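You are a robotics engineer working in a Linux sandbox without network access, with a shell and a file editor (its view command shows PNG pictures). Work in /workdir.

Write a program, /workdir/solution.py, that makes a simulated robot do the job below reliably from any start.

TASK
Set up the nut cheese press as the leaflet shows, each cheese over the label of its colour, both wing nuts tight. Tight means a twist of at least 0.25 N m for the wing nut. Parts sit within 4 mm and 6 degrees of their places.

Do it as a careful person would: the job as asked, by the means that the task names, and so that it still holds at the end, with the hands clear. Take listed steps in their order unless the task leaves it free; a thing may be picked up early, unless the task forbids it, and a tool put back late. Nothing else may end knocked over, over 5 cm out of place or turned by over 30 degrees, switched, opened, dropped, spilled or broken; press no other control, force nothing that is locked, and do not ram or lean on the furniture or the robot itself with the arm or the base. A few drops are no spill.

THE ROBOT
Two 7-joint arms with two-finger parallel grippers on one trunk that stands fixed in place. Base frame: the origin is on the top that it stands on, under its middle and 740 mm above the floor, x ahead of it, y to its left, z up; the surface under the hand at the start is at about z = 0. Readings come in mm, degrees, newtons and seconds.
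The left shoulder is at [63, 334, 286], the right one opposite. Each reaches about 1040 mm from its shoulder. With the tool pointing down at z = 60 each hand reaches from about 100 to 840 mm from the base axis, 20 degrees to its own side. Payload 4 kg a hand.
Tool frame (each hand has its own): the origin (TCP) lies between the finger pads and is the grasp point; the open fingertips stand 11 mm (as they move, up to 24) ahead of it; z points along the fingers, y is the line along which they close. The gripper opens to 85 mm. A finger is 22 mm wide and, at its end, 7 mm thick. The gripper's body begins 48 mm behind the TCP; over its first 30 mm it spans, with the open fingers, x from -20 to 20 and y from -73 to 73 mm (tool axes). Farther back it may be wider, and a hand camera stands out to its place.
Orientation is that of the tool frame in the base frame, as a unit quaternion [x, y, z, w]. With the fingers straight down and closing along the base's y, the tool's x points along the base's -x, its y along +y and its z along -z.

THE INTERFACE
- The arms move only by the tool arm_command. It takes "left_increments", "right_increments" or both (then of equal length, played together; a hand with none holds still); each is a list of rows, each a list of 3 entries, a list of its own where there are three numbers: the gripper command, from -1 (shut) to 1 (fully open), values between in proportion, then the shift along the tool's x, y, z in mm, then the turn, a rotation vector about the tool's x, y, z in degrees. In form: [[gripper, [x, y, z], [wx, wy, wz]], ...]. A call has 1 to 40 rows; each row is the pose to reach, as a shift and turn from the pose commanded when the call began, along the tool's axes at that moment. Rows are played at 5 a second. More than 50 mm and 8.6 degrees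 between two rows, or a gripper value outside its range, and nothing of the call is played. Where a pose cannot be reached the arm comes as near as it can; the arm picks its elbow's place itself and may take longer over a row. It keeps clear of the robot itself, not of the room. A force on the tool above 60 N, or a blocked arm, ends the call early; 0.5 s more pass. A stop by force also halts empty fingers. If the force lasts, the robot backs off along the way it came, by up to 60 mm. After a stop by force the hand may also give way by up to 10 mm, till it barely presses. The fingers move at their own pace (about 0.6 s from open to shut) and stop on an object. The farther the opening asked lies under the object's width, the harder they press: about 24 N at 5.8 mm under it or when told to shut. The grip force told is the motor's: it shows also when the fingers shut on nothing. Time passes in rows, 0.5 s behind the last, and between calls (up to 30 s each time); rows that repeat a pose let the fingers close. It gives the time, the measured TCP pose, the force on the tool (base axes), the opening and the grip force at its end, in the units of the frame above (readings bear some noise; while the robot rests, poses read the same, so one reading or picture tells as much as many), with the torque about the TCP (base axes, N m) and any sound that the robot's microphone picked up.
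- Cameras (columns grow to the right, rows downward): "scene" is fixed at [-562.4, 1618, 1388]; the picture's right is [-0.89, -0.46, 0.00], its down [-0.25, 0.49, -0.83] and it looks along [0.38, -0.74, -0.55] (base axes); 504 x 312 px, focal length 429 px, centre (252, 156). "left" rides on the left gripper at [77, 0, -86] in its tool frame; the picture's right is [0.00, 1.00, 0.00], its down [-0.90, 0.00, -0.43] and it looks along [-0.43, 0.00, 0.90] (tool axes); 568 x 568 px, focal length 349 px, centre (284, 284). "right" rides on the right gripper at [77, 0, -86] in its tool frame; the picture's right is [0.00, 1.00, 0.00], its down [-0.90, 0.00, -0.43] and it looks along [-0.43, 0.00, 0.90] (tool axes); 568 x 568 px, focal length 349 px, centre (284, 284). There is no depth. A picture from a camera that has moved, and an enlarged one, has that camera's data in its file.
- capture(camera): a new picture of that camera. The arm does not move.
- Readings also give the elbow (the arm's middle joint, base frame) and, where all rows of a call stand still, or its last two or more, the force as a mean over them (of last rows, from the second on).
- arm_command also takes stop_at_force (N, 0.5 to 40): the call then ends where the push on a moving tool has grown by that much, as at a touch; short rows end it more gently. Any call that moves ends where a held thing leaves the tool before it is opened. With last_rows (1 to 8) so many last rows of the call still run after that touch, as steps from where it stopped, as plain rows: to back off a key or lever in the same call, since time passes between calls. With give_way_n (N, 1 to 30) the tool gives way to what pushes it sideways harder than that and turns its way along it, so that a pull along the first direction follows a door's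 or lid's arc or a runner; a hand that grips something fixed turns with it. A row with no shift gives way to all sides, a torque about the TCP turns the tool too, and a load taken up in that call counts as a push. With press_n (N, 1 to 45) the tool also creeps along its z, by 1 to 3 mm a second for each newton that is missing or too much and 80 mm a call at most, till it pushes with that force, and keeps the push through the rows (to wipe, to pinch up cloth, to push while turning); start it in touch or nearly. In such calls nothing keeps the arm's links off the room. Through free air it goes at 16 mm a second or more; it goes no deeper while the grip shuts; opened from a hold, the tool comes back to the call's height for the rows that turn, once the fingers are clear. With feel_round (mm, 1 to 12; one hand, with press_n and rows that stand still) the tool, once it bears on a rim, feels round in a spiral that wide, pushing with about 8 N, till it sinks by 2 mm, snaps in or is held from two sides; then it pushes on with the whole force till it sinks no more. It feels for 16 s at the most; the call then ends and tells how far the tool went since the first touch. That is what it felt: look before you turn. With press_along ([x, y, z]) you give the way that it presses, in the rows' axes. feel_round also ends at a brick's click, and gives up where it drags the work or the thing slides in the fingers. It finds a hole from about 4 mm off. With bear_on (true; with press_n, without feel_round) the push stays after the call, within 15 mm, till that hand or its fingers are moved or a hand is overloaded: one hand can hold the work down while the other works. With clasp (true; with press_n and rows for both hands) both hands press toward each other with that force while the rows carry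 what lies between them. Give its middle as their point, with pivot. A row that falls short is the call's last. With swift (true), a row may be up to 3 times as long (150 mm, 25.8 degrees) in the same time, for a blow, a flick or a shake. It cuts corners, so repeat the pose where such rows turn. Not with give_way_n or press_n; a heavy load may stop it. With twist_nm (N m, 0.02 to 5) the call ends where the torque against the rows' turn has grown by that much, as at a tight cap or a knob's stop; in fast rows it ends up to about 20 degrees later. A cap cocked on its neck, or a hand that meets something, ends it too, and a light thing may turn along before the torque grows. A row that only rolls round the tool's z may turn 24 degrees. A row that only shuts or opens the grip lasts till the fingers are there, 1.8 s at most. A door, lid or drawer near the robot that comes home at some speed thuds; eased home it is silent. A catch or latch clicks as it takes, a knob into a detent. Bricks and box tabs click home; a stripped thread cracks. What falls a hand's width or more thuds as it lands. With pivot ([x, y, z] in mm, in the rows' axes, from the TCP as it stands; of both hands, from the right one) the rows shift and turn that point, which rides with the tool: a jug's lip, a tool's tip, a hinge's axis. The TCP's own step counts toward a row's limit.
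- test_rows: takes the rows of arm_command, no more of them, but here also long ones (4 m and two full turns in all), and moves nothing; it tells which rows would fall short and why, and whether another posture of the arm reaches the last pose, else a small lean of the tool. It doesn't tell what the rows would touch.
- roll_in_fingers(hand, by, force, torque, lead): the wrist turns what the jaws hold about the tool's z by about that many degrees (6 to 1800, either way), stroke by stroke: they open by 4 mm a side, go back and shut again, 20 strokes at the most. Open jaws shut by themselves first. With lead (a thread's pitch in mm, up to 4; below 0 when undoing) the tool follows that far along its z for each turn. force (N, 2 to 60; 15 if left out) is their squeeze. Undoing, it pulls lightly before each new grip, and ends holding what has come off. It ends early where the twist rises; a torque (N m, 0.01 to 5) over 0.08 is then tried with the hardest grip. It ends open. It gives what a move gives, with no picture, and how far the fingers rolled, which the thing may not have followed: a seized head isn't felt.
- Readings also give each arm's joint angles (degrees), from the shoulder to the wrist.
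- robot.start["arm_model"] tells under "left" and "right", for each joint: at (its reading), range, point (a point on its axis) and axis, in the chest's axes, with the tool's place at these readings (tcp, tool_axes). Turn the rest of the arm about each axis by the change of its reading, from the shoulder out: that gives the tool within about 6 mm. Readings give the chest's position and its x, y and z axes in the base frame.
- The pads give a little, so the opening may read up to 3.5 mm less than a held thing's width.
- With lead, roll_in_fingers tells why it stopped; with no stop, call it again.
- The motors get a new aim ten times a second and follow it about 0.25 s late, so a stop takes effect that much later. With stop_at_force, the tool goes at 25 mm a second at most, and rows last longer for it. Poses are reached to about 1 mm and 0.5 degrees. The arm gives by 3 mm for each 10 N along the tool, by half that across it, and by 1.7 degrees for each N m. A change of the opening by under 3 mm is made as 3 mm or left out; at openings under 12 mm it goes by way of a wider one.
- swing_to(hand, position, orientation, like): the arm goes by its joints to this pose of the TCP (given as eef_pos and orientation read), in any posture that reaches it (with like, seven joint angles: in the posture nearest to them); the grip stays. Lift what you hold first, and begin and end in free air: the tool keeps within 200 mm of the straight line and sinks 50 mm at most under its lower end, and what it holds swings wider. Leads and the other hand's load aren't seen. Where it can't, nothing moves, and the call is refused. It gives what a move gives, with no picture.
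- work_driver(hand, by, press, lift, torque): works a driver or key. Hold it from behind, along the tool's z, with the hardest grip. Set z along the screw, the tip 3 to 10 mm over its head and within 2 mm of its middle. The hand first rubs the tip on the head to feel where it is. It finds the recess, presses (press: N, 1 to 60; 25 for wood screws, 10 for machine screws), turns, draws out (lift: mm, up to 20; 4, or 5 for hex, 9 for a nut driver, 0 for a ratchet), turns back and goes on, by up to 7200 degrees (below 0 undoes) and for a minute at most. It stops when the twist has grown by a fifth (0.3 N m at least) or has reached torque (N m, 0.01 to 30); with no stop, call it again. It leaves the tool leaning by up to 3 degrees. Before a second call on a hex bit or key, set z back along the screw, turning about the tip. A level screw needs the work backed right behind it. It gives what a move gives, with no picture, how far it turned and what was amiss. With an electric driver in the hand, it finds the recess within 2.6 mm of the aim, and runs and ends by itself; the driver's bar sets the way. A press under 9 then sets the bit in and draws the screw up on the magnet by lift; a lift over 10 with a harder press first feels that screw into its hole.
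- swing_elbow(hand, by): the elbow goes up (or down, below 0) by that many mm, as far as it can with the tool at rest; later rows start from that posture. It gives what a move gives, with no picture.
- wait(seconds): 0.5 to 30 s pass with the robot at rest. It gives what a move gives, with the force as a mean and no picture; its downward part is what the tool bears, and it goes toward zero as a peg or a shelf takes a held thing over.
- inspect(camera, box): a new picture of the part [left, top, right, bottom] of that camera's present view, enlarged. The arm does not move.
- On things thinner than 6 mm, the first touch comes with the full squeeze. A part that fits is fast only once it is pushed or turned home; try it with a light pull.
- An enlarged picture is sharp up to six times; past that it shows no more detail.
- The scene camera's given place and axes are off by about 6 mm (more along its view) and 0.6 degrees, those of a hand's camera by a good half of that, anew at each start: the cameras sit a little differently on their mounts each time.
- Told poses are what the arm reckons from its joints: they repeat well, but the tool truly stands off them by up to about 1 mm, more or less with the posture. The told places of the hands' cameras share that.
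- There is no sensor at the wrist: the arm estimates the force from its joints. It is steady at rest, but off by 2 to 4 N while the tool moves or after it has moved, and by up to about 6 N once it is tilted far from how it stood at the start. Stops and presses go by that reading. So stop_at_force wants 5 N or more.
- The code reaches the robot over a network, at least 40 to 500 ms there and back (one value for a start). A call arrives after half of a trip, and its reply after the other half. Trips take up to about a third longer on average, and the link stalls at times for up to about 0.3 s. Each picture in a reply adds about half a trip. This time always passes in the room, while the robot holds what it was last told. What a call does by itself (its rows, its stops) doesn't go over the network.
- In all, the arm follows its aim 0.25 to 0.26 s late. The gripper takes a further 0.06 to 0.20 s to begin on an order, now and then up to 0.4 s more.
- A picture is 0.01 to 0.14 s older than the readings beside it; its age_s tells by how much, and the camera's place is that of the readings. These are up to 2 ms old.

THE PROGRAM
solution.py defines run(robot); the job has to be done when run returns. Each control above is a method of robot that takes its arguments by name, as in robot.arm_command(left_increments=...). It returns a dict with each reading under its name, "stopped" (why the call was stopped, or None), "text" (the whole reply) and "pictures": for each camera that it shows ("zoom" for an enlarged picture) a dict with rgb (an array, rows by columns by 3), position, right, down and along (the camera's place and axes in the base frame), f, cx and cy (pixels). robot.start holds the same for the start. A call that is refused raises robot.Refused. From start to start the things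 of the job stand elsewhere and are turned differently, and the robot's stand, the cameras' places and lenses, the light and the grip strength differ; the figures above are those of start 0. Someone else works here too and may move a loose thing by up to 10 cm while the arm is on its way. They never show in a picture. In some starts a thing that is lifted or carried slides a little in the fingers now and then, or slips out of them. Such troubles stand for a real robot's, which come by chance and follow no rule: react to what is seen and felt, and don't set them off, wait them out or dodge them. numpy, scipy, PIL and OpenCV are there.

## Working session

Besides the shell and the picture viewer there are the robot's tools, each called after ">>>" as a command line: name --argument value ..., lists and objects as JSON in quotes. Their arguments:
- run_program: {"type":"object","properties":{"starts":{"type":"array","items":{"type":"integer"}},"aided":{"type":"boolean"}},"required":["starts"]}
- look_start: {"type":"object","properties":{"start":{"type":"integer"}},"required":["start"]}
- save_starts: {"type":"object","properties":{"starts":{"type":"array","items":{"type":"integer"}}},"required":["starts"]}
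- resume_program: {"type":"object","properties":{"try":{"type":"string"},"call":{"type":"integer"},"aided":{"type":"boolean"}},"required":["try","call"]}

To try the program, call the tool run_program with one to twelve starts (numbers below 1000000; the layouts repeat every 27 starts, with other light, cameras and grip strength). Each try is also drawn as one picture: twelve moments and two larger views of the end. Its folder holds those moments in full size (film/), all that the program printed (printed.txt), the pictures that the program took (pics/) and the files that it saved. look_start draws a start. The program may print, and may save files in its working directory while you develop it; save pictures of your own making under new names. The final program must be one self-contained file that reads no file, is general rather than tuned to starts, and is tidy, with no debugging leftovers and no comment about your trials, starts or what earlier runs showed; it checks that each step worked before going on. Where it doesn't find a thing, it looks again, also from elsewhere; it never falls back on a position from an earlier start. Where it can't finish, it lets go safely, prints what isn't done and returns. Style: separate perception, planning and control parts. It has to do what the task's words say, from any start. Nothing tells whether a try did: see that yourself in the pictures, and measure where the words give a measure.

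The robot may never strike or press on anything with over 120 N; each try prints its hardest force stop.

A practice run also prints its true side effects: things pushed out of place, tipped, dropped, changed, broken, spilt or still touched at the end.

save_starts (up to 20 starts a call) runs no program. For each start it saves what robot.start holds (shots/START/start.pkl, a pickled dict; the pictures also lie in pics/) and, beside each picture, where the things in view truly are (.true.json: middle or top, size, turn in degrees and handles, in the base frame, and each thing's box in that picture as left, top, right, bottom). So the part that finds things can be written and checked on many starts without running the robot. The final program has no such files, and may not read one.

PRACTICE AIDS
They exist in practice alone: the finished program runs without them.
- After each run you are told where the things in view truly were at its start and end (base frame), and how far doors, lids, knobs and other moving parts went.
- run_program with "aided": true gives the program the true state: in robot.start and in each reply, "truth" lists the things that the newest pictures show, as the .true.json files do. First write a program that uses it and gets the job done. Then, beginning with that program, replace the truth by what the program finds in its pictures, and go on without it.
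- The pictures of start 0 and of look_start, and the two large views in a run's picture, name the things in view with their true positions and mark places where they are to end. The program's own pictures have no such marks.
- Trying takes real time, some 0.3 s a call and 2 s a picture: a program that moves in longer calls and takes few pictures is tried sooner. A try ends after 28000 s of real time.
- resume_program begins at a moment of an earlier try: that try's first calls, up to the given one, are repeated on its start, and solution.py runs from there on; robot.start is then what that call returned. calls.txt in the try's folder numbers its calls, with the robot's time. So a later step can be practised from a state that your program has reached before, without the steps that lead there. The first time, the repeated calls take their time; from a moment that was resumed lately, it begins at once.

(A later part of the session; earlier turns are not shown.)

View /tmp/m.png

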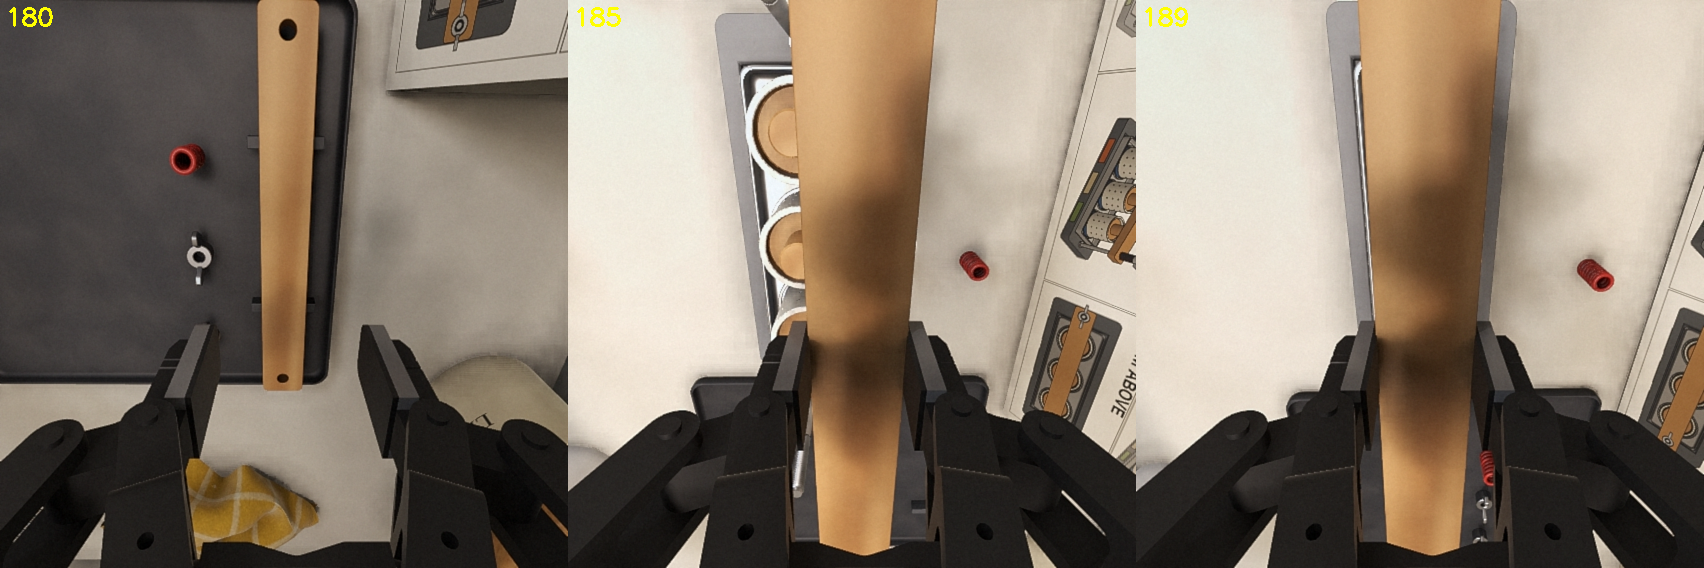

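```bash
cd /workdir; for p in 'drip pan' 'drain plate' mould cheese plunger spring 'wing nut'; do echo "$p: $(grep -h "seat $p" runs/01[23]_*/log.txt | sed -e 's/.*seat [a-z ]*\[//' -e 's/\].*//' | awk '{print $3}' | sort -n | awk '{a[NR]=$1} END{printf "n=%d: ",NR; for(i=1;i<=10;i++) printf "%s ",a[i]; printf "... %s %s", a[int(NR/2)], a[NR]}')"; done; grep -v -E 'elbow|peak|fallen' runs/013_start36/log.txt | sed -n '/MISHAP/,/===== bar/p' | sed -e 's/ e \[.*\] w/ w/' -e 's/ sw .* q7 -\?[0-9]*//' -e 's/ F \[.*Tz -\?[0-9.]*//' | cut -c1-150 | awk '/ [rl] t=/ && !/stopped/ {next} {print}' | head -120
```

```text
drip pan: n=24: -4.28 -4.26 -4.24 -4.23 -4.09 -3.95 -3.94 -3.77 -3.3 -2.9 ... -2.27 -0.84
drain plate: n=61: -10.65 -3.61 -3.18 -3.17 -2.8 -2.54 -2.39 -2.39 -2.17 -2.14 ... -1.55 -0.7
mould: n=61: -6.39 -2.46 -2.25 -2.24 -2.18 -2.16 -2.15 -2.09 -2.06 -2.01 ... -1.5 -0.71
cheese: n=58: -1.2 -0.75 -0.51 -0.44 -0.44 -0.42 -0.37 -0.31 -0.31 -0.3 ... 0.12 0.94
plunger: n=59: -16.84 -16.84 -1.96 -1.09 -0.63 -0.61 -0.61 -0.59 -0.56 -0.56 ... 0.05 1.01
spring: n=44: -39.66 -38.45 -37.52 -36.86 -36.35 -35.58 -2.77 -2.59 -2.53 -2.5 ... -1.28 0.78
wing nut: n=38: -5.25 -5.23 -3.41 -3.32 -3.23 -3.17 -3.13 -3.11 -3.09 -3.08 ... -2.58 -0.89
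#144 MISHAP stopped in row 7 (right hand): the held thing left the tool; the commanded pose is now the measured one
#149 sought plunger 0.75 [ 343.33 -363.59   30.43] 23.15 | err [ 0.3  0.4 -0.6] tilt 23
#153 check cheese 0.00 [0. 0. 0.] 0.00 | err [ 83.7 244.   33.3] tilt 0
#157 check cheese 0.17 [ 0.56 -0.97 -1.96] 1.17 | err [  1.3  -0.3 -33.7] tilt 22
#161 check cheese 0.00 [0. 0. 0.] 0.00 | err [ 83.7 244.   33.3] tilt 0
#165 check cheese 0.16 [ 2.72 -1.3  -1.31] 0.26 | err [  3.5  -0.3 -33. ] tilt 22
#169 check cheese 0.25 [-0.68  1.33 -0.23] 0.29 | err [  0.    2.2 -31.9] tilt 22
#169 sought cheese 0.46 [358.17 -81.53  90.8 ] 0.00 | err [7.2 0.5 9.8] tilt 22
#169 grasp cheese 0.00 [358.17 -81.53 108.84 240.    -0.     0.  ]
#171 follow cheese 0.41 [357.37 -76.81  78.8 ] [-0.8   4.72  0.  ] | err [6.4 5.2 9.8] tilt 22 0.00
#171 MISHAP the cheese is not where it was
#177 check cheese 0.27 [-1.34  3.21 -0.32] 0.43 | err [ -0.6   4.1 -32. ] tilt 22
#181 check cheese 0.35 [ 0.09  0.04 -0.02] 0.39 | err [  0.7   1.  -31.7] tilt 22
#181 sought cheese 0.61 [ 246.48 -128.77    9.31] 14.00 | err [-104.5  -46.8  -71.7] tilt 22
#181 grasp cheese inf False
#181 grasp cheese 1.41 [ 247.51 -124.53   26.82  239.84  -13.6     3.32]
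#181 grasp plunger 9.38 [ 246.96 -123.47   46.84  254.95  -11.51    3.  ]
#183 follow plunger 0.77 [ 246.14 -127.91   -0.15] [0.43 0.46 0.  ] | err [ 1.1  0.1 -0.3] tilt 0 -0.04
#187 held plunger 0.71 [-0.17  0.35  0.21] [ 0.76 -0.2   0.  ] | err [ 0.4 -0.2 -0.5] tilt 0
#189    r t=700.5 n=5 [211.3 -50.1  46.8 255.  -12.4   3.3] w 22.00 10.20 stop_at_force stopped in row 5 (right hand): the force on the tool changed b
#194 check cheese 0.16 [-3.78  1.17  0.04] 0.42 | err [ -3.    2.1 -31.7] tilt 22
#198 check cheese 0.25 [ 0.37  0.49 -1.8 ] 0.62 | err [  1.2   1.4 -33.5] tilt 22
#198 sought cheese 0.54 [350.84 -82.57  82.06] 14.92 | err [-0.2 -0.6  1.1] tilt 22
#198 grasp cheese 3.92 [350.67 -83.26 102.43 294.1    3.13   0.03]
#200 follow cheese 0.50 [350.82 -78.37  70.46] [1.   1.28 0.  ] | err [0.8 0.7 1.1] tilt 22 -5.02
#205 held cheese 0.53 [-1.13  1.11  2.72] [  7.7  -10.24   2.63] | err [ 1.4 -1.1 -1.5] tilt 12
#205 follow mould 0.75 [351.64 -80.45  31.3 ] [-0.1   0.59  0.  ] | err [0.6 0.5 0. ] tilt 0 90.18
#207 held cheese 0.50 [-0.41  0.09  0.03] [-0.1  -0.05  0.03] | err [ 0.8 -0.6 -1.1] tilt 1
#207 follow mould 0.79 [351.81 -80.38  31.3 ] [0.17 0.07 0.  ] | err [0.8 0.6 0. ] tilt 0 90.18
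#208 entry [ -0.17  -0.24 -46.99] -89.96
#209 seat cheese [-0.17 -0.04 -0.21] [1.2 0.4 0.7]
#211 check cheese 0.69 [ 0.12 -2.27 -1.06] 1.08 | err [ 0.7  0.4 -0.8] tilt 0
#211 ===== cheese
#211 grasp cheese 5.67 [ 273.86 -405.78   35.83  225.     -8.49    8.49]
#213 follow cheese 0.87 [ 270.63 -408.93    4.  ] [0.09 0.17 0.  ] | err [0.6 0.1 0. ] tilt 0 0.00
#218 held cheese 0.58 [-0.31  0.28  0.7 ] [ 0.34 -0.33 -0.  ] | err [ 0.6  0.8 -0.4] tilt 0
#218 follow mould 0.79 [351.57 -15.78  31.3 ] [-0.03 -0.89  0.  ] | err [0.6 1.2 0. ] tilt 0 90.18
#219 entry [  0.1    0.78 -46.88] -89.81
#220 seat cheese [ 0.6  -0.42  0.53] [0.5 1.1 1.5]
#222 check cheese 0.72 [ 0.24  0.36 -1.33] 1.09 | err [ 0.6  0.4 -1. ] tilt 0
#222 ===== cheese
#222 grasp cheese 5.26 [ 272.07 -320.87   35.83  225.     -8.49    8.49]
#224 follow cheese 0.85 [ 268.72 -324.1     4.  ] [-0.04  0.08  0.  ] | err [0.7 0.9 0. ] tilt 0 0.00
#229 held cheese 0.58 [-0.67  0.35  0.09] [ 0.41 -0.41 -0.  ] | err [ 0.1  0.6 -0.2] tilt 0
#229 follow mould 0.70 [350.01  50.7   31.3 ] [-1.35  0.98  0.  ] | err [1.  0.7 0. ] tilt 0 90.18
#230 entry [  0.95   0.04 -47.65] 44.77
#231 seat cheese [-0.85  0.14  0.45] [-0.1 -0.4  2. ]
#233 check cheese 0.71 [ 1.32 -0.   -0.8 ] 0.66 | err [ 1.2  0.7 -0.5] tilt 0
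#233 ===== plunger
#233 grasp plunger 0.02 [210.32 -55.73  39.6  269.93  -0.03   0.04]
#235 follow plunger 0.74 [210.38 -56.01  -0.63] [ 0.09 -0.26  0.  ] | err [ 0.4 -0.  -0.8] tilt 0 -0.07
#240 held plunger 0.57 [1.25 0.52 7.41] [ 0.49 -0.    0.  ] | err [0.7 0.7 0.1] tilt 1
#240 follow mould 0.77 [351.39 -80.76  31.3 ] [ 0.96 -0.46  0.  ] | err [0.4 1.2 0. ] tilt 0 90.18
#241 entry [ -0.02  -0.45 -23.45] -89.83
#242    r t=857.2 n=9 [351.7 -81.6 109.3 269.7  -0.1  -0.1] w 22.00 11.80 stop_at_force stopped in row 9 (right hand): the force on the tool changed b
#242 seat plunger [-0.89 -0.31 -1.96] [-0.6  0.7  3. ]
#244 check plunger 0.64 [ 0.46 -0.44  3.09] 2.93 | err [0.7 1.8 3.2] tilt 0
#248 check plunger 0.66 [ 0.23 -0.97 -0.42] 0.71 | err [ 0.6  0.5 -0.3] tilt 0
#248 ===== plunger
#248 grasp plunger 9.89 [ 346.5  -320.03   50.25   90.     -6.      0.  ]
#251 follow plunger 0.71 [ 346.79 -320.62    4.  ] [0.29 1.99 0.  ] | err [ 0.8  0.4 -0.2] tilt 0 0.00
#256 held plunger 0.65 [-0.06 -0.14  0.2 ] [-0.47  0.    0.  ] | err [-0.1  1.  -0.2] tilt 0
#256 follow mould 0.77 [351.26 -16.16  31.3 ] [ 0.08 -0.9   0.  ] | err [ 0.3 -0.2  0. ] tilt 0 90.18
#257 entry [  0.86   0.58 -23.09] -89.82
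#258 seat plunger [-0.71 -0.68 -1.09] [0.8 1.2 4.5]
#260 check plunger 0.78 [ 1.54  1.13 -0.77] 1.04 | err [ 0.4  0.9 -0.7] tilt 0
#260 ===== plunger
#260 grasp plunger 2.58 [ 341.98 -371.51   49.22   96.78   22.82   -3.88]
#262 follow plunger 0.45 [ 343.33 -353.12   12.23] [-1.3   2.79  0.  ] | err [ 0.1 -1.9  6.4] tilt 0 13.23
#267 held plunger 0.40 [ 2.33 -1.49 17.77] [ 0.01 -4.11 -0.  ] | err [  1.4  -1.2 -10.6] tilt 20
#267 follow mould 0.69 [349.48  49.34  31.3 ] [-1.57 -0.    0.  ] | err [ 0.5 -0.7  0. ] tilt 0 90.18
#268 entry [ -0.57  -0.39 -23.59] 75.07
#269    r t=919.5 n=7 [349.6  50.3 122.4 105.1   0.3   0.2] w 21.70 10.20 stop_at_force stopped in row 4 (right hand): the force on the tool changed b
#269 seat plunger [ -0.15  -0.6  -16.84] [0.7 0.6 1. ]
#270 held plunger 0.38 [ 2.15 -0.61  4.3 ] [-7.3   3.41 -0.23] | err [ 0.8 -1.1  0.9] tilt 32
#272 held plunger 0.38 [ 1.87 -0.12  5.51] [-14.31  -1.91   0.66] | err [ 0.5 -0.3 -0. ] tilt 33
#272 follow mould 0.67 [350.72  48.14  31.3 ] [ 1.24 -1.2   0.  ] | err [0.7 0.1 0. ] tilt 0 90.18
#273 entry [  0.59   0.18 -22.8 ] 74.91
#274    r t=936.5 n=7 [351.1  49.9 122.4 105.1  -0.1   0.1] w 21.70 10.50 stop_at_force stopped in row 4 (right hand): the force on the tool changed b
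#274 seat plunger [ -0.51  -1.12 -16.84] [0.4 1.1 0.2]
#275 held plunger 0.33 [ 2.9  -1.19  3.89] [-7.86 -7.2   0.05] | err [ 1.1 -0.2  0.3] tilt 42
#278 held plunger 0.24 [-0.44 -1.72  6.87] [ 0.46 -5.26 -0.03] | err [ 0.4  3.9 -4.5] tilt 51
#278 MISHAP I cannot make out the plunger in the fingers
#280    r t=962.4 n=5 [462.2  53.   52.4 105.1   0.1   0.1] w 21.70 10.50 stop_at_force stopped in row 4 (right hand): the force on the tool changed b
#285 check plunger 0.12 [-0.33 -0.58  3.31] 2.03 | err [-1.2 63.   3.4] tilt 0
#285 sought plunger 0.68 [469.41  28.84  19.8 ] 0.00 | err [ 0.4 -0.2 -0.2] tilt 0
#285 grasp plunger 0.60 [469.41  28.84  40.23 210.    -0.     0.  ]
#287 follow plunger 0.70 [469.09  28.87   0.  ] [-0.32  0.03  0.  ] | err [ 0.1 -0.1 -0.2] tilt 0 0.00
#292 held plunger 0.62 [-0.36  0.47  1.54] [ 0.49 -0.84 -0.  ] | err [ 0.2 -0.2 -1. ] tilt 0
#292 follow mould 0.41 [351.85  46.46  31.3 ] [ 1.13 -1.68  0.  ] | err [-1.1  1.5 -3. ] tilt 7 90.18
#292 follow slab 0.78 [349.88 -14.86   0.  ] [-1.05  2.5   0.  ] | err [ 0.9  0.1 -0.2] tilt 0 90.13
#293 entry [ -0.2    0.42 -21.96] 74.87
#294 seat plunger [-0.3   0.12  0.4 ] [0.5 0.4 1.7]
#296 check plunger 0.72 [ 0.32  0.3  -0.14] 0.55 | err [ 0.9 -0.2 -0. ] tilt 0
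#298 rod 0.66 [-0.12  0.14  0.  ] [349.5  101.28   0.  ]
#300 rod 0.64 [-0.5   0.14  0.  ] [ 349.64 -130.71    0.  ]
#300 rods [-0.31  0.14  0.  ] -0.09
#300 ===== bar
```

```bash
cd /workdir; wc -l dev/src/*.py; cat dev/src/1_geometry.py dev/src/2_shapes.py
```

```text
   90 dev/src/1_geometry.py
  209 dev/src/2_shapes.py
  245 dev/src/3_perception.py
  305 dev/src/4_search.py
  253 dev/src/5_planning.py
  109 dev/src/6_control.py
  487 dev/src/7_job.py
 1698 total
"""Set up the nut cheese press.

The parts go on in the leaflet's order: drip pan, drain plates, moulds, cheeses (each over its label),
plungers, bar, springs and wing nuts.  The program has five sections:

  shapes      the geometry of the parts and of the hand
  perception  finds the parts by fitting their edges to the hand cameras' pictures
  planning    chooses grasps and paths on a height map of what has been found
  control     moves the arms, with guarded approaches
  job         the steps of the leaflet, each checked before the next begins

Lengths are in mm, angles in degrees, poses are 4 x 4 matrices in the base frame.
"""
import collections
import contextlib
import functools
import itertools

import cv2
import numpy as np
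from scipy.linalg import block_diag
from scipy.optimize import linear_sum_assignment
from scipy.spatial import cKDTree
from scipy.spatial.transform import Rotation

UP = np.array([0.0, 0.0, 1.0])


def rigid(position=(0, 0, 0), turn=(0, 0, 0)):
    """The pose with this position and rotation vector."""
    pose = np.eye(4)
    pose[:3, :3] = cv2.Rodrigues(np.radians(np.asarray(turn, float)))[0]
    pose[:3, 3] = position
    return pose


def inverse(pose):
    return np.linalg.inv(pose)


def apply(pose, points):
    return np.asarray(points, float) @ pose[:3, :3].T + pose[:3, 3]


def turn_of(pose):
    return Rotation.from_matrix(pose[:3, :3]).as_rotvec(degrees=True)


def shifted(pose, by):
    return rigid(by) @ pose


def nudged(pose, by, turn, about=(0, 0, 0)):
    """The pose shifted, and turned in the base frame about one of its own points."""
    pivot = apply(pose, about)
    return rigid(pivot + by, turn) @ rigid(-pivot) @ pose


def bearing(vector):
    return np.degrees(np.arctan2(vector[1], vector[0]))


def levelled(pose):
    """The pose set upright, with the same place and bearing."""
    return rigid(pose[:3, 3], bearing(pose[:3, 0]) * UP)


def wrapped(angle, period=360):
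    return (angle + period / 2) % period - period / 2


def lean_of(pose):
    """The angle between the pose's z axis and the vertical."""
    return np.degrees(np.arccos(np.clip(pose[2, 2], -1, 1)))


def unit(vectors):
    return vectors / (np.linalg.norm(vectors, axis=-1, keepdims=True) + 1e-12)


def grid(*axes):
    return np.stack(np.meshgrid(*axes, indexing='ij'), -1).reshape(-1, len(axes))


def spread(reach, step):
    """Evenly spaced values from -reach to reach, zero among them."""
    count = int(np.ceil(reach / step - 1e-9))
    return np.linspace(-reach, reach, 2 * count + 1)


# ======================================================================================== shapes

class Solid:
    """A profile of (radius, height) corners swept round a rectangular core; with no core it is round.

    `edges` picks the corners that show as edges in a picture, `walls` the upright sides that show
    as outlines of a round solid.
    """
    CELL = 0.25

    def __init__(self, profile, edges=(), walls=(), core=(0, 0), at=(0, 0, 0), turn=(0, 0, 0)):
        self.profile = np.array(profile, float)
        self.edges, self.walls, self.core = edges, walls, np.array(core, float)
        self.pose = rigid(at, turn)
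        self.to_local = inverse(self.pose)
        self.low = self.profile.min(0) - 1
        cells = np.round((self.profile - self.low) / self.CELL).astype(np.int32)
        section = np.zeros(cells.max(0)[::-1] + 5, np.uint8)
        cv2.fillPoly(section, [cells], 1)
        section[:, :5] = section[:, 4:5] * (self.profile[:, 0].min() == 0)
        self.section = cv2.erode(section, np.ones((3, 3), np.uint8)) > 0

    def contains(self, points):
        local = apply(self.to_local, points)
        beyond = np.maximum(np.abs(local[:, :2]) - self.core, 0)
        rows, columns = self.section.shape
        column = np.clip((np.hypot(*beyond.T) - self.low[0]) / self.CELL + 0.5, 0, columns - 1)
        row = np.clip((local[:, 2] - self.low[1]) / self.CELL + 0.5, 0, rows - 1)
        return self.section[row.astype(int), column.astype(int)]

    def loop(self, radius, height, step):
        """Points and tangents of the closed line through one corner of the profile."""
        points, tangents = [], []
        arcs = int(np.ceil(radius * np.pi / 2 / step))
        for quarter, signs in enumerate([(1, 1), (-1, 1), (-1, -1), (1, -1)]):
            corner = self.core * signs
            for angle in (quarter + (np.arange(arcs) + 0.5) / max(arcs, 1)) * np.pi / 2:
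                points.append(corner + radius * np.array([np.cos(angle), np.sin(angle)]))
                tangents.append((-np.sin(angle), np.cos(angle)))
            out = np.array([(0, 1), (-1, 0), (0, -1), (1, 0)][quarter])
            along, length = np.array([-out[1], out[0]]), 2 * self.core[quarter % 2]
            count = int(np.ceil(length / step))
            for k in range(count):
                points.append(corner + radius * out + along * length * (k + 0.5) / count)
                tangents.append(along)
        if not points:
            return np.zeros((0, 3)), np.zeros((0, 3))
        points = np.column_stack([points, np.full(len(points), height)])
        return apply(self.pose, points), np.array(tangents) @ self.pose[:3, :2].T

    def creases(self):
        for radius, height in self.profile[list(self.edges)]:
            yield self.loop(radius, height, np.clip(0.14 * (radius + self.core.max()), 1.2, 5))

    def outlines(self, eye):
        """Points and tangents of the lines where the round walls turn away from the eye."""
        x, y, _ = apply(self.to_local, eye)
        for wall in self.walls:
            (radius, bottom), (_, top) = self.profile[wall:wall + 2]
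            if np.hypot(x, y) < 1.5 * radius:
                continue
            count = int(np.clip(abs(top - bottom) / 2.5, 2, 20))
            heights = bottom + (top - bottom) * (np.arange(count) + 0.5) / count
            for side in (-1, 1):
                angle = np.arctan2(y, x) + side * np.arccos(radius / np.hypot(x, y))
                line = grid([radius * np.cos(angle)], [radius * np.sin(angle)], heights)
                yield apply(self.pose, line), np.tile(self.pose[:3, 2], (count, 1))

    def skin(self, step):
        """Points all over the surface."""
        points = []
        for a, b in zip(self.profile, np.roll(self.profile, -1, 0)):
            for corner in np.linspace(a, b, int(np.linalg.norm(b - a) / step) + 2)[:-1]:
                points.append(self.loop(*corner, step)[0])
        if self.profile[:, 0].min() == 0:
            heights = self.profile[self.profile[:, 0] == 0, 1]
            points.append(apply(self.pose, grid(*(spread(half, step) for half in self.core), heights)))
        return np.vstack(points)


def block(x, y, z, edges=(), rounding=0.5, turn=(0, 0, 0)):
    """A box over three (from, to) ranges, turned about its middle."""
    middle, half = np.mean([x, y, z], 1), np.abs(np.diff([x, y, z])[:, 0]) / 2
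    profile = [(0, -half[2]), (rounding, -half[2]), (rounding, half[2]), (0, half[2])]
    return Solid(profile, edges, core=half[:2] - rounding, at=middle, turn=turn)


def line(radius, height, core=(0, 0), at=(0, 0, 0)):
    """An edge with no substance of its own, such as the rim of a hole."""
    return Solid([(radius, height)], edges=[0], core=core, at=at)


class Shape:
    """Solids in one frame, with its origin in the middle of the underside.

    `paint` are points that show its colour, `symmetry` is the turn after which it looks the same (0 if it is
    round), and `falls` are the rolls in which it can lie when it has tipped over.
    """

    def __init__(self, solids, colour=None, paint=None, symmetry=0, falls=()):
        self.solids, self.colour, self.paint, self.symmetry = solids, colour, paint, symmetry
        self.skin = np.vstack([solid.skin(4.0) for solid in solids])
        self.low, self.high = self.skin.min(0) - 0.5, self.skin.max(0) + 0.5
        self.height = self.skin[:, 2].max()
        self.middle = np.array([0, 0, self.height / 2])
        self.radius = np.hypot(*self.skin[:, :2].T).max()
        self.creases = [crease for solid in solids for crease in solid.creases()]
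        rolled = [rigid(turn=(roll, 0, 0)) @ rigid(-self.middle) for roll in (0, *falls)]
        self.rests = [shifted(pose, -apply(pose, self.skin)[:, 2].min() * UP) for pose in rolled]

    def fine_skin(self):
        return np.vstack([solid.skin(1.4) for solid in self.solids])

    def contains(self, points):
        inside = np.all((points > self.low) & (points < self.high), axis=1)
        near = points[inside]
        inside[inside] = np.any([solid.contains(near) for solid in self.solids], axis=0)
        return inside

    def edges(self, eye):
        lines = self.creases + [outline for solid in self.solids for outline in solid.outlines(eye)]
        return np.vstack([points for points, _ in lines]), np.vstack([tangents for _, tangents in lines])


def ring(radius, height, count=12):
    angles = np.arange(count) * 2 * np.pi / count
    return np.column_stack([radius * np.cos(angles), radius * np.sin(angles), np.full(count, height)])


SLOTS = (-65.5, 0.0, 65.5)      # along the pan: its three rings, and the slab's three labels
RODS = (-116.0, 116.0)          # along the slab
ROD_TOP, BAR_SEAT = 155.5, 101.3
TRAY_FLOOR = 4.0

TRAY = Shape(
    [Solid([(0, 0), (12, 0), (12, 13), (5, 13), (5, TRAY_FLOOR), (0, TRAY_FLOOR)], edges=[2], core=(137, 127.5))],
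    'grey', grid(spread(120, 40), spread(120, 40), [TRAY_FLOOR]), symmetry=180)
RAILS = Shape([block((84, 136), (y - 4, y + 4), (TRAY_FLOOR, 16)) for y in (-60, 60)])    # on the bar's tray
SLAB = Shape(
    [Solid([(0, 0), (10, 0), (10, 23.2), (4, 23.2), (4, 19), (0, 19)], edges=[1, 2], core=(120, 42)),
     line(0.5, 22, core=(104.5, 39.5)), line(0.5, 19.1, core=(102.5, 37.5))]
    + [Solid([(0, 19), (7, 19), (7, 26.5), (4, 26.5), (4, 154), (3, ROD_TOP), (0, ROD_TOP)],
             edges=[2, 5], walls=[3], at=(x, 0, 0)) for x in RODS],
    'grey', grid(spread(90, 30), spread(30, 30), [19]), symmetry=180)
ROD = Shape(
    [Solid([(0, 120), (4, 120), (4, 154), (3, ROD_TOP), (0, ROD_TOP)], edges=[2, 3], walls=[1])],
    'grey', ring(1.5, ROD_TOP))
PAN = Shape(
    [Solid([(0, 0), (6, 0), (7.7, 17.1), (5.4, 17.1), (4, 4), (0, 4)], edges=[2, 3], core=(95, 30))]
    + [Solid([(27.3, 4), (30.3, 4), (30.3, 7.6), (27.3, 7.6)], edges=[2, 3], at=(x, 0, 0)) for x in SLOTS],
    'grey', grid(spread(80, 20), spread(20, 20), [4]), symmetry=180)
PLATE = Shape(
    [Solid([(0, 0), (27, 0), (27, 8), (22.3, 8), (22.3, 12), (20.7, 14), (0, 14)], edges=[1, 2, 3, 4, 5])],
    'blue', np.vstack([ring(19, 14), ring(25, 8), ring(21, 0)]), falls=[180])
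MOULD = Shape(
    [Solid([(23, 0), (27, 0), (27, 47.5), (23, 47.5)], edges=[1, 2, 3], walls=[1])],
    'grey', ring(25, 47.5), falls=[90])
CHEESE = Shape(
    [Solid([(0, 0), (19.6, 0), (22.1, 2.8), (22.1, 21.3), (19.6, 24), (0, 24)], edges=[2, 3, 4], walls=[2])],
    'cheese', np.vstack([ring(8, 24), ring(16, 24), ring(12, 0)]), falls=[90])
PLUNGER = Shape(
    [Solid([(0, 0), (21.5, 0), (22.5, 1.2), (22.5, 12.2), (11, 13), (11, 38.2), (10.2, 39.6), (0, 39.6)],
           edges=[2, 3, 4, 6], walls=[2, 4])],
    'wood', np.vstack([ring(6, 40), ring(18, 13), ring(12, 0)]), falls=[90, 113])
BAR = Shape(
    [Solid([(0, 0), (3, 0), (3, 15.4), (0, 15.4)], edges=[1, 2], core=(126, 13))]
    + [line(4.7, 15.7, at=(x, 0, 0)) for x in RODS],
    'wood', grid(spread(105, 15), spread(10, 10), [16]), symmetry=180)
SPRING = Shape(
    [Solid([(4.9, 1), (8, 1), (8, 28.4), (4.9, 28.4)], edges=[1, 2, 3], walls=[1])],
    'red', ring(6.5, 28.4), falls=[90])
NUT = Shape(
    [Solid([(4.4, 0), (8.8, 0), (8.8, 11.3), (4.4, 11.3)], edges=[1, 2, 3])]
    + [block((7 * side, 21 * side), (-2, 2), (10.5, 17.5), edges=[1, 2], turn=(0, -48 * side, 0))
       for side in (-1, 1)],
    'grey', ring(6.6, 11.3), symmetry=180, falls=[90])


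def fingertip(opening):
    """How far the fingertips stand ahead of the TCP: they swing forward as they close."""
    return np.sqrt(57.15 ** 2 - (opening / 2 - 5) ** 2) - 32.1


@functools.lru_cache(maxsize=None)
def hand_shape(opening):
    """The gripper with its wrist and camera, in the tool frame."""
    half, tip = opening / 2, fingertip(opening)
    solids = [block((-20, 20), (-42, 42), (-90, -55), rounding=5),
              Solid([(0, -260), (46, -260), (46, -140), (38, -135), (38, -78), (0, -78)]),
              block((30, 62), (-13, 13), (-135, -105)), block((62, 100), (-14, 14), (-120, -80)),
              block((-58, -32), (-20, 20), (-125, -85)), block((40, 85), (-45, 45), (-175, -140))]
    for side in (-1, 1):
        def limb(width, inner, outer, back, front):
            return block((-width / 2, width / 2), (side * inner, side * outer), (back, front))

        def link(width, thickness, a, b):
            (y, z), (dy, dz) = np.add(a, b) / 2, np.subtract(b, a)
            length = np.hypot(dy, dz) / 2 + thickness / 3
            return block((-width / 2, width / 2), (side * y - thickness / 2, side * y + thickness / 2),
                         (z - length, z + length), turn=(-side * bearing((dz, dy)), 0, 0))

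        solids += [limb(22, half, half + 7.5, tip - 38, tip), limb(15, half + 6, half + 13, tip - 40, tip - 7),
                   limb(27, half + 3, half + 30, tip - 56, tip - 39),
                   link(39, 13, (13, -77), (half + 8, tip - 45)),
                   link(27, 13, (half + 25, tip - 51), (55 + half / 6, 2 * tip - 109))]
    return Shape(solids)
```

```bash
cd /workdir; cat dev/src/6_control.py
```

```text
# ======================================================================================= control

class Arm:
    """One arm with its gripper and camera.

    `pose` is the tool's measured pose and `aim` the commanded one.  While a part is in the hand, `load` is
    that part, `grip` how it was taken and `hold` the tool's pose in its frame.
    """

    def __init__(self, robot, side):
        self.robot, self.side = robot, side
        self.mount, self.opening, self.aim = np.eye(4), 85.0, np.eye(4)
        self.load = self.grip = self.hold = None
        self.read({**robot.start, 'stopped': None})

    def read(self, reply, pressed=False):
        """Take in the readings.  A touch or a press leaves the commanded pose at the height reached."""
        def reading(name):
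            return np.array(reply[f'{self.side}_{name}'], float)

        self.pose = rigid(reading('eef_pos'), Rotation.from_quat(reading('orientation')).as_rotvec(degrees=True))
        self.width, self.squeeze = float(reading('grip_width')), float(reading('gripper_force'))
        self.force, self.torque, self.elbow = reading('force'), reading('ft_torque'), reading('elbow')
        stopped = reply['stopped'] or ''
        if stopped or pressed:
            self.aim = shifted(self.aim, (self.pose - self.aim)[2, 3] * UP)
        lag = inverse(self.aim) @ self.pose
        if 'measured' in stopped or np.linalg.norm(lag[:3, 3]) > 4.5 or np.linalg.norm(turn_of(lag)) > 1.5:
            self.aim = self.pose.copy()
        if self.load:
            self.load.pose = self.pose @ inverse(self.hold)

    @property
    def yaw(self):
        return stance_of(self.aim, self.side)[3]

    @property
    def holding(self):
        return self.load is not None and -3.5 < self.width - self.grip.width < 4.5 and self.squeeze > 1

    def play(self, poses, openings=None, **guards):
        """Move through the poses, a row each.  Returns why the move was stopped, or None."""
        openings = np.broadcast_to(self.opening if openings is None else openings, len(poses))
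        for first in range(0, len(poses), 40):
            batch = list(zip(poses, openings))[first:first + 40]
            steps = [(inverse(self.aim) @ pose, opening) for pose, opening in batch]
            rows = [[float(opening / 42.5 - 1), step[:3, 3].tolist(), turn_of(step).tolist()]
                    for step, opening in steps]
            reply = self.robot.arm_command(**{f'{self.side}_increments': rows}, **guards)
            self.aim, self.opening = batch[-1]
            log_move(self, reply, len(rows), guards)  #DEV
            self.read(reply, 'press_n' in guards)
            if reply['stopped']:
                return reply['stopped']
        return None

    def line(self, goal, step=45):
        """Poses on the straight way to a goal that is turned but little from the aim."""
        stances = between([stance_of(self.aim, self.side), stance_of(goal, self.side)], step, 8)
        return [hand_pose(stance) for stance in stances]

    def roll(self, by, step, shift=(0, 0, 0), sink=0.0):
        """Poses that shift the tool and then roll it clockwise about its own axis, while it goes on by `sink`."""
        parts = np.linspace(0, 1, int(np.ceil(abs(by) / step)) + 1)
        return [shifted(self.aim, shift) @ rigid(part * sink * UP, part * by * UP) for part in parts]

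    def lower(self, depth, sideways=(0, 0), step=4):
        """Go down gently till something is felt or the depth is reached."""
        above = shifted(self.aim, (*sideways, 0))
        drops = np.linspace(0, depth, max(1, int(np.ceil(depth / step))) + 1)[1:]
        return self.play([shifted(above, -drop * UP) for drop in drops], stop_at_force=7)

    def feel_in(self, force, reach=3):
        """Feel round for the opening that the load has just missed, and push it in."""
        self.play([self.aim] * 2, press_n=force, press_along=(-self.aim[2, :3]).tolist(), feel_round=reach)

    def tug(self):
        """Pull lightly on the load; tell whether it is fast."""
        rest = self.aim
        fast = self.play([shifted(rest, lift * UP) for lift in range(1, 10)], stop_at_force=8) and self.holding
        if fast:
            self.play([rest])
        return bool(fast)

    def close_on(self, part, grip):
        """Shut the fingers on the part; tell whether they hold it."""
        self.play([self.aim], grip.squeeze)
        hold = inverse(part.pose) @ self.pose
        self.load, self.grip = part, grip
        self.hold = hold @ rigid((0, apply(inverse(hold), part.shape.middle)[1], 0))
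        return self.holding

    def let_go(self, lift=55):
        opening, self.load = self.grip.release, None
        self.play([self.aim] + self.line(shifted(self.aim, lift * UP), 20), opening)

    def raise_elbow(self):
        """Keep the elbow from wandering sideways, where the room has a shelf and a camera post."""
        for _ in range(4):
            if abs(swivel_of(self.elbow, self.pose, self.side)) < 18:
                break
            self.read(self.robot.swing_elbow(hand=self.side, by=200))
            log('elbow', swivel_of(self.elbow, self.pose, self.side))  #DEV

    def look(self):
        picture = self.robot.capture(camera=self.side)['pictures'][self.side]
        return View(picture, self.pose, self.width, self.mount)
```

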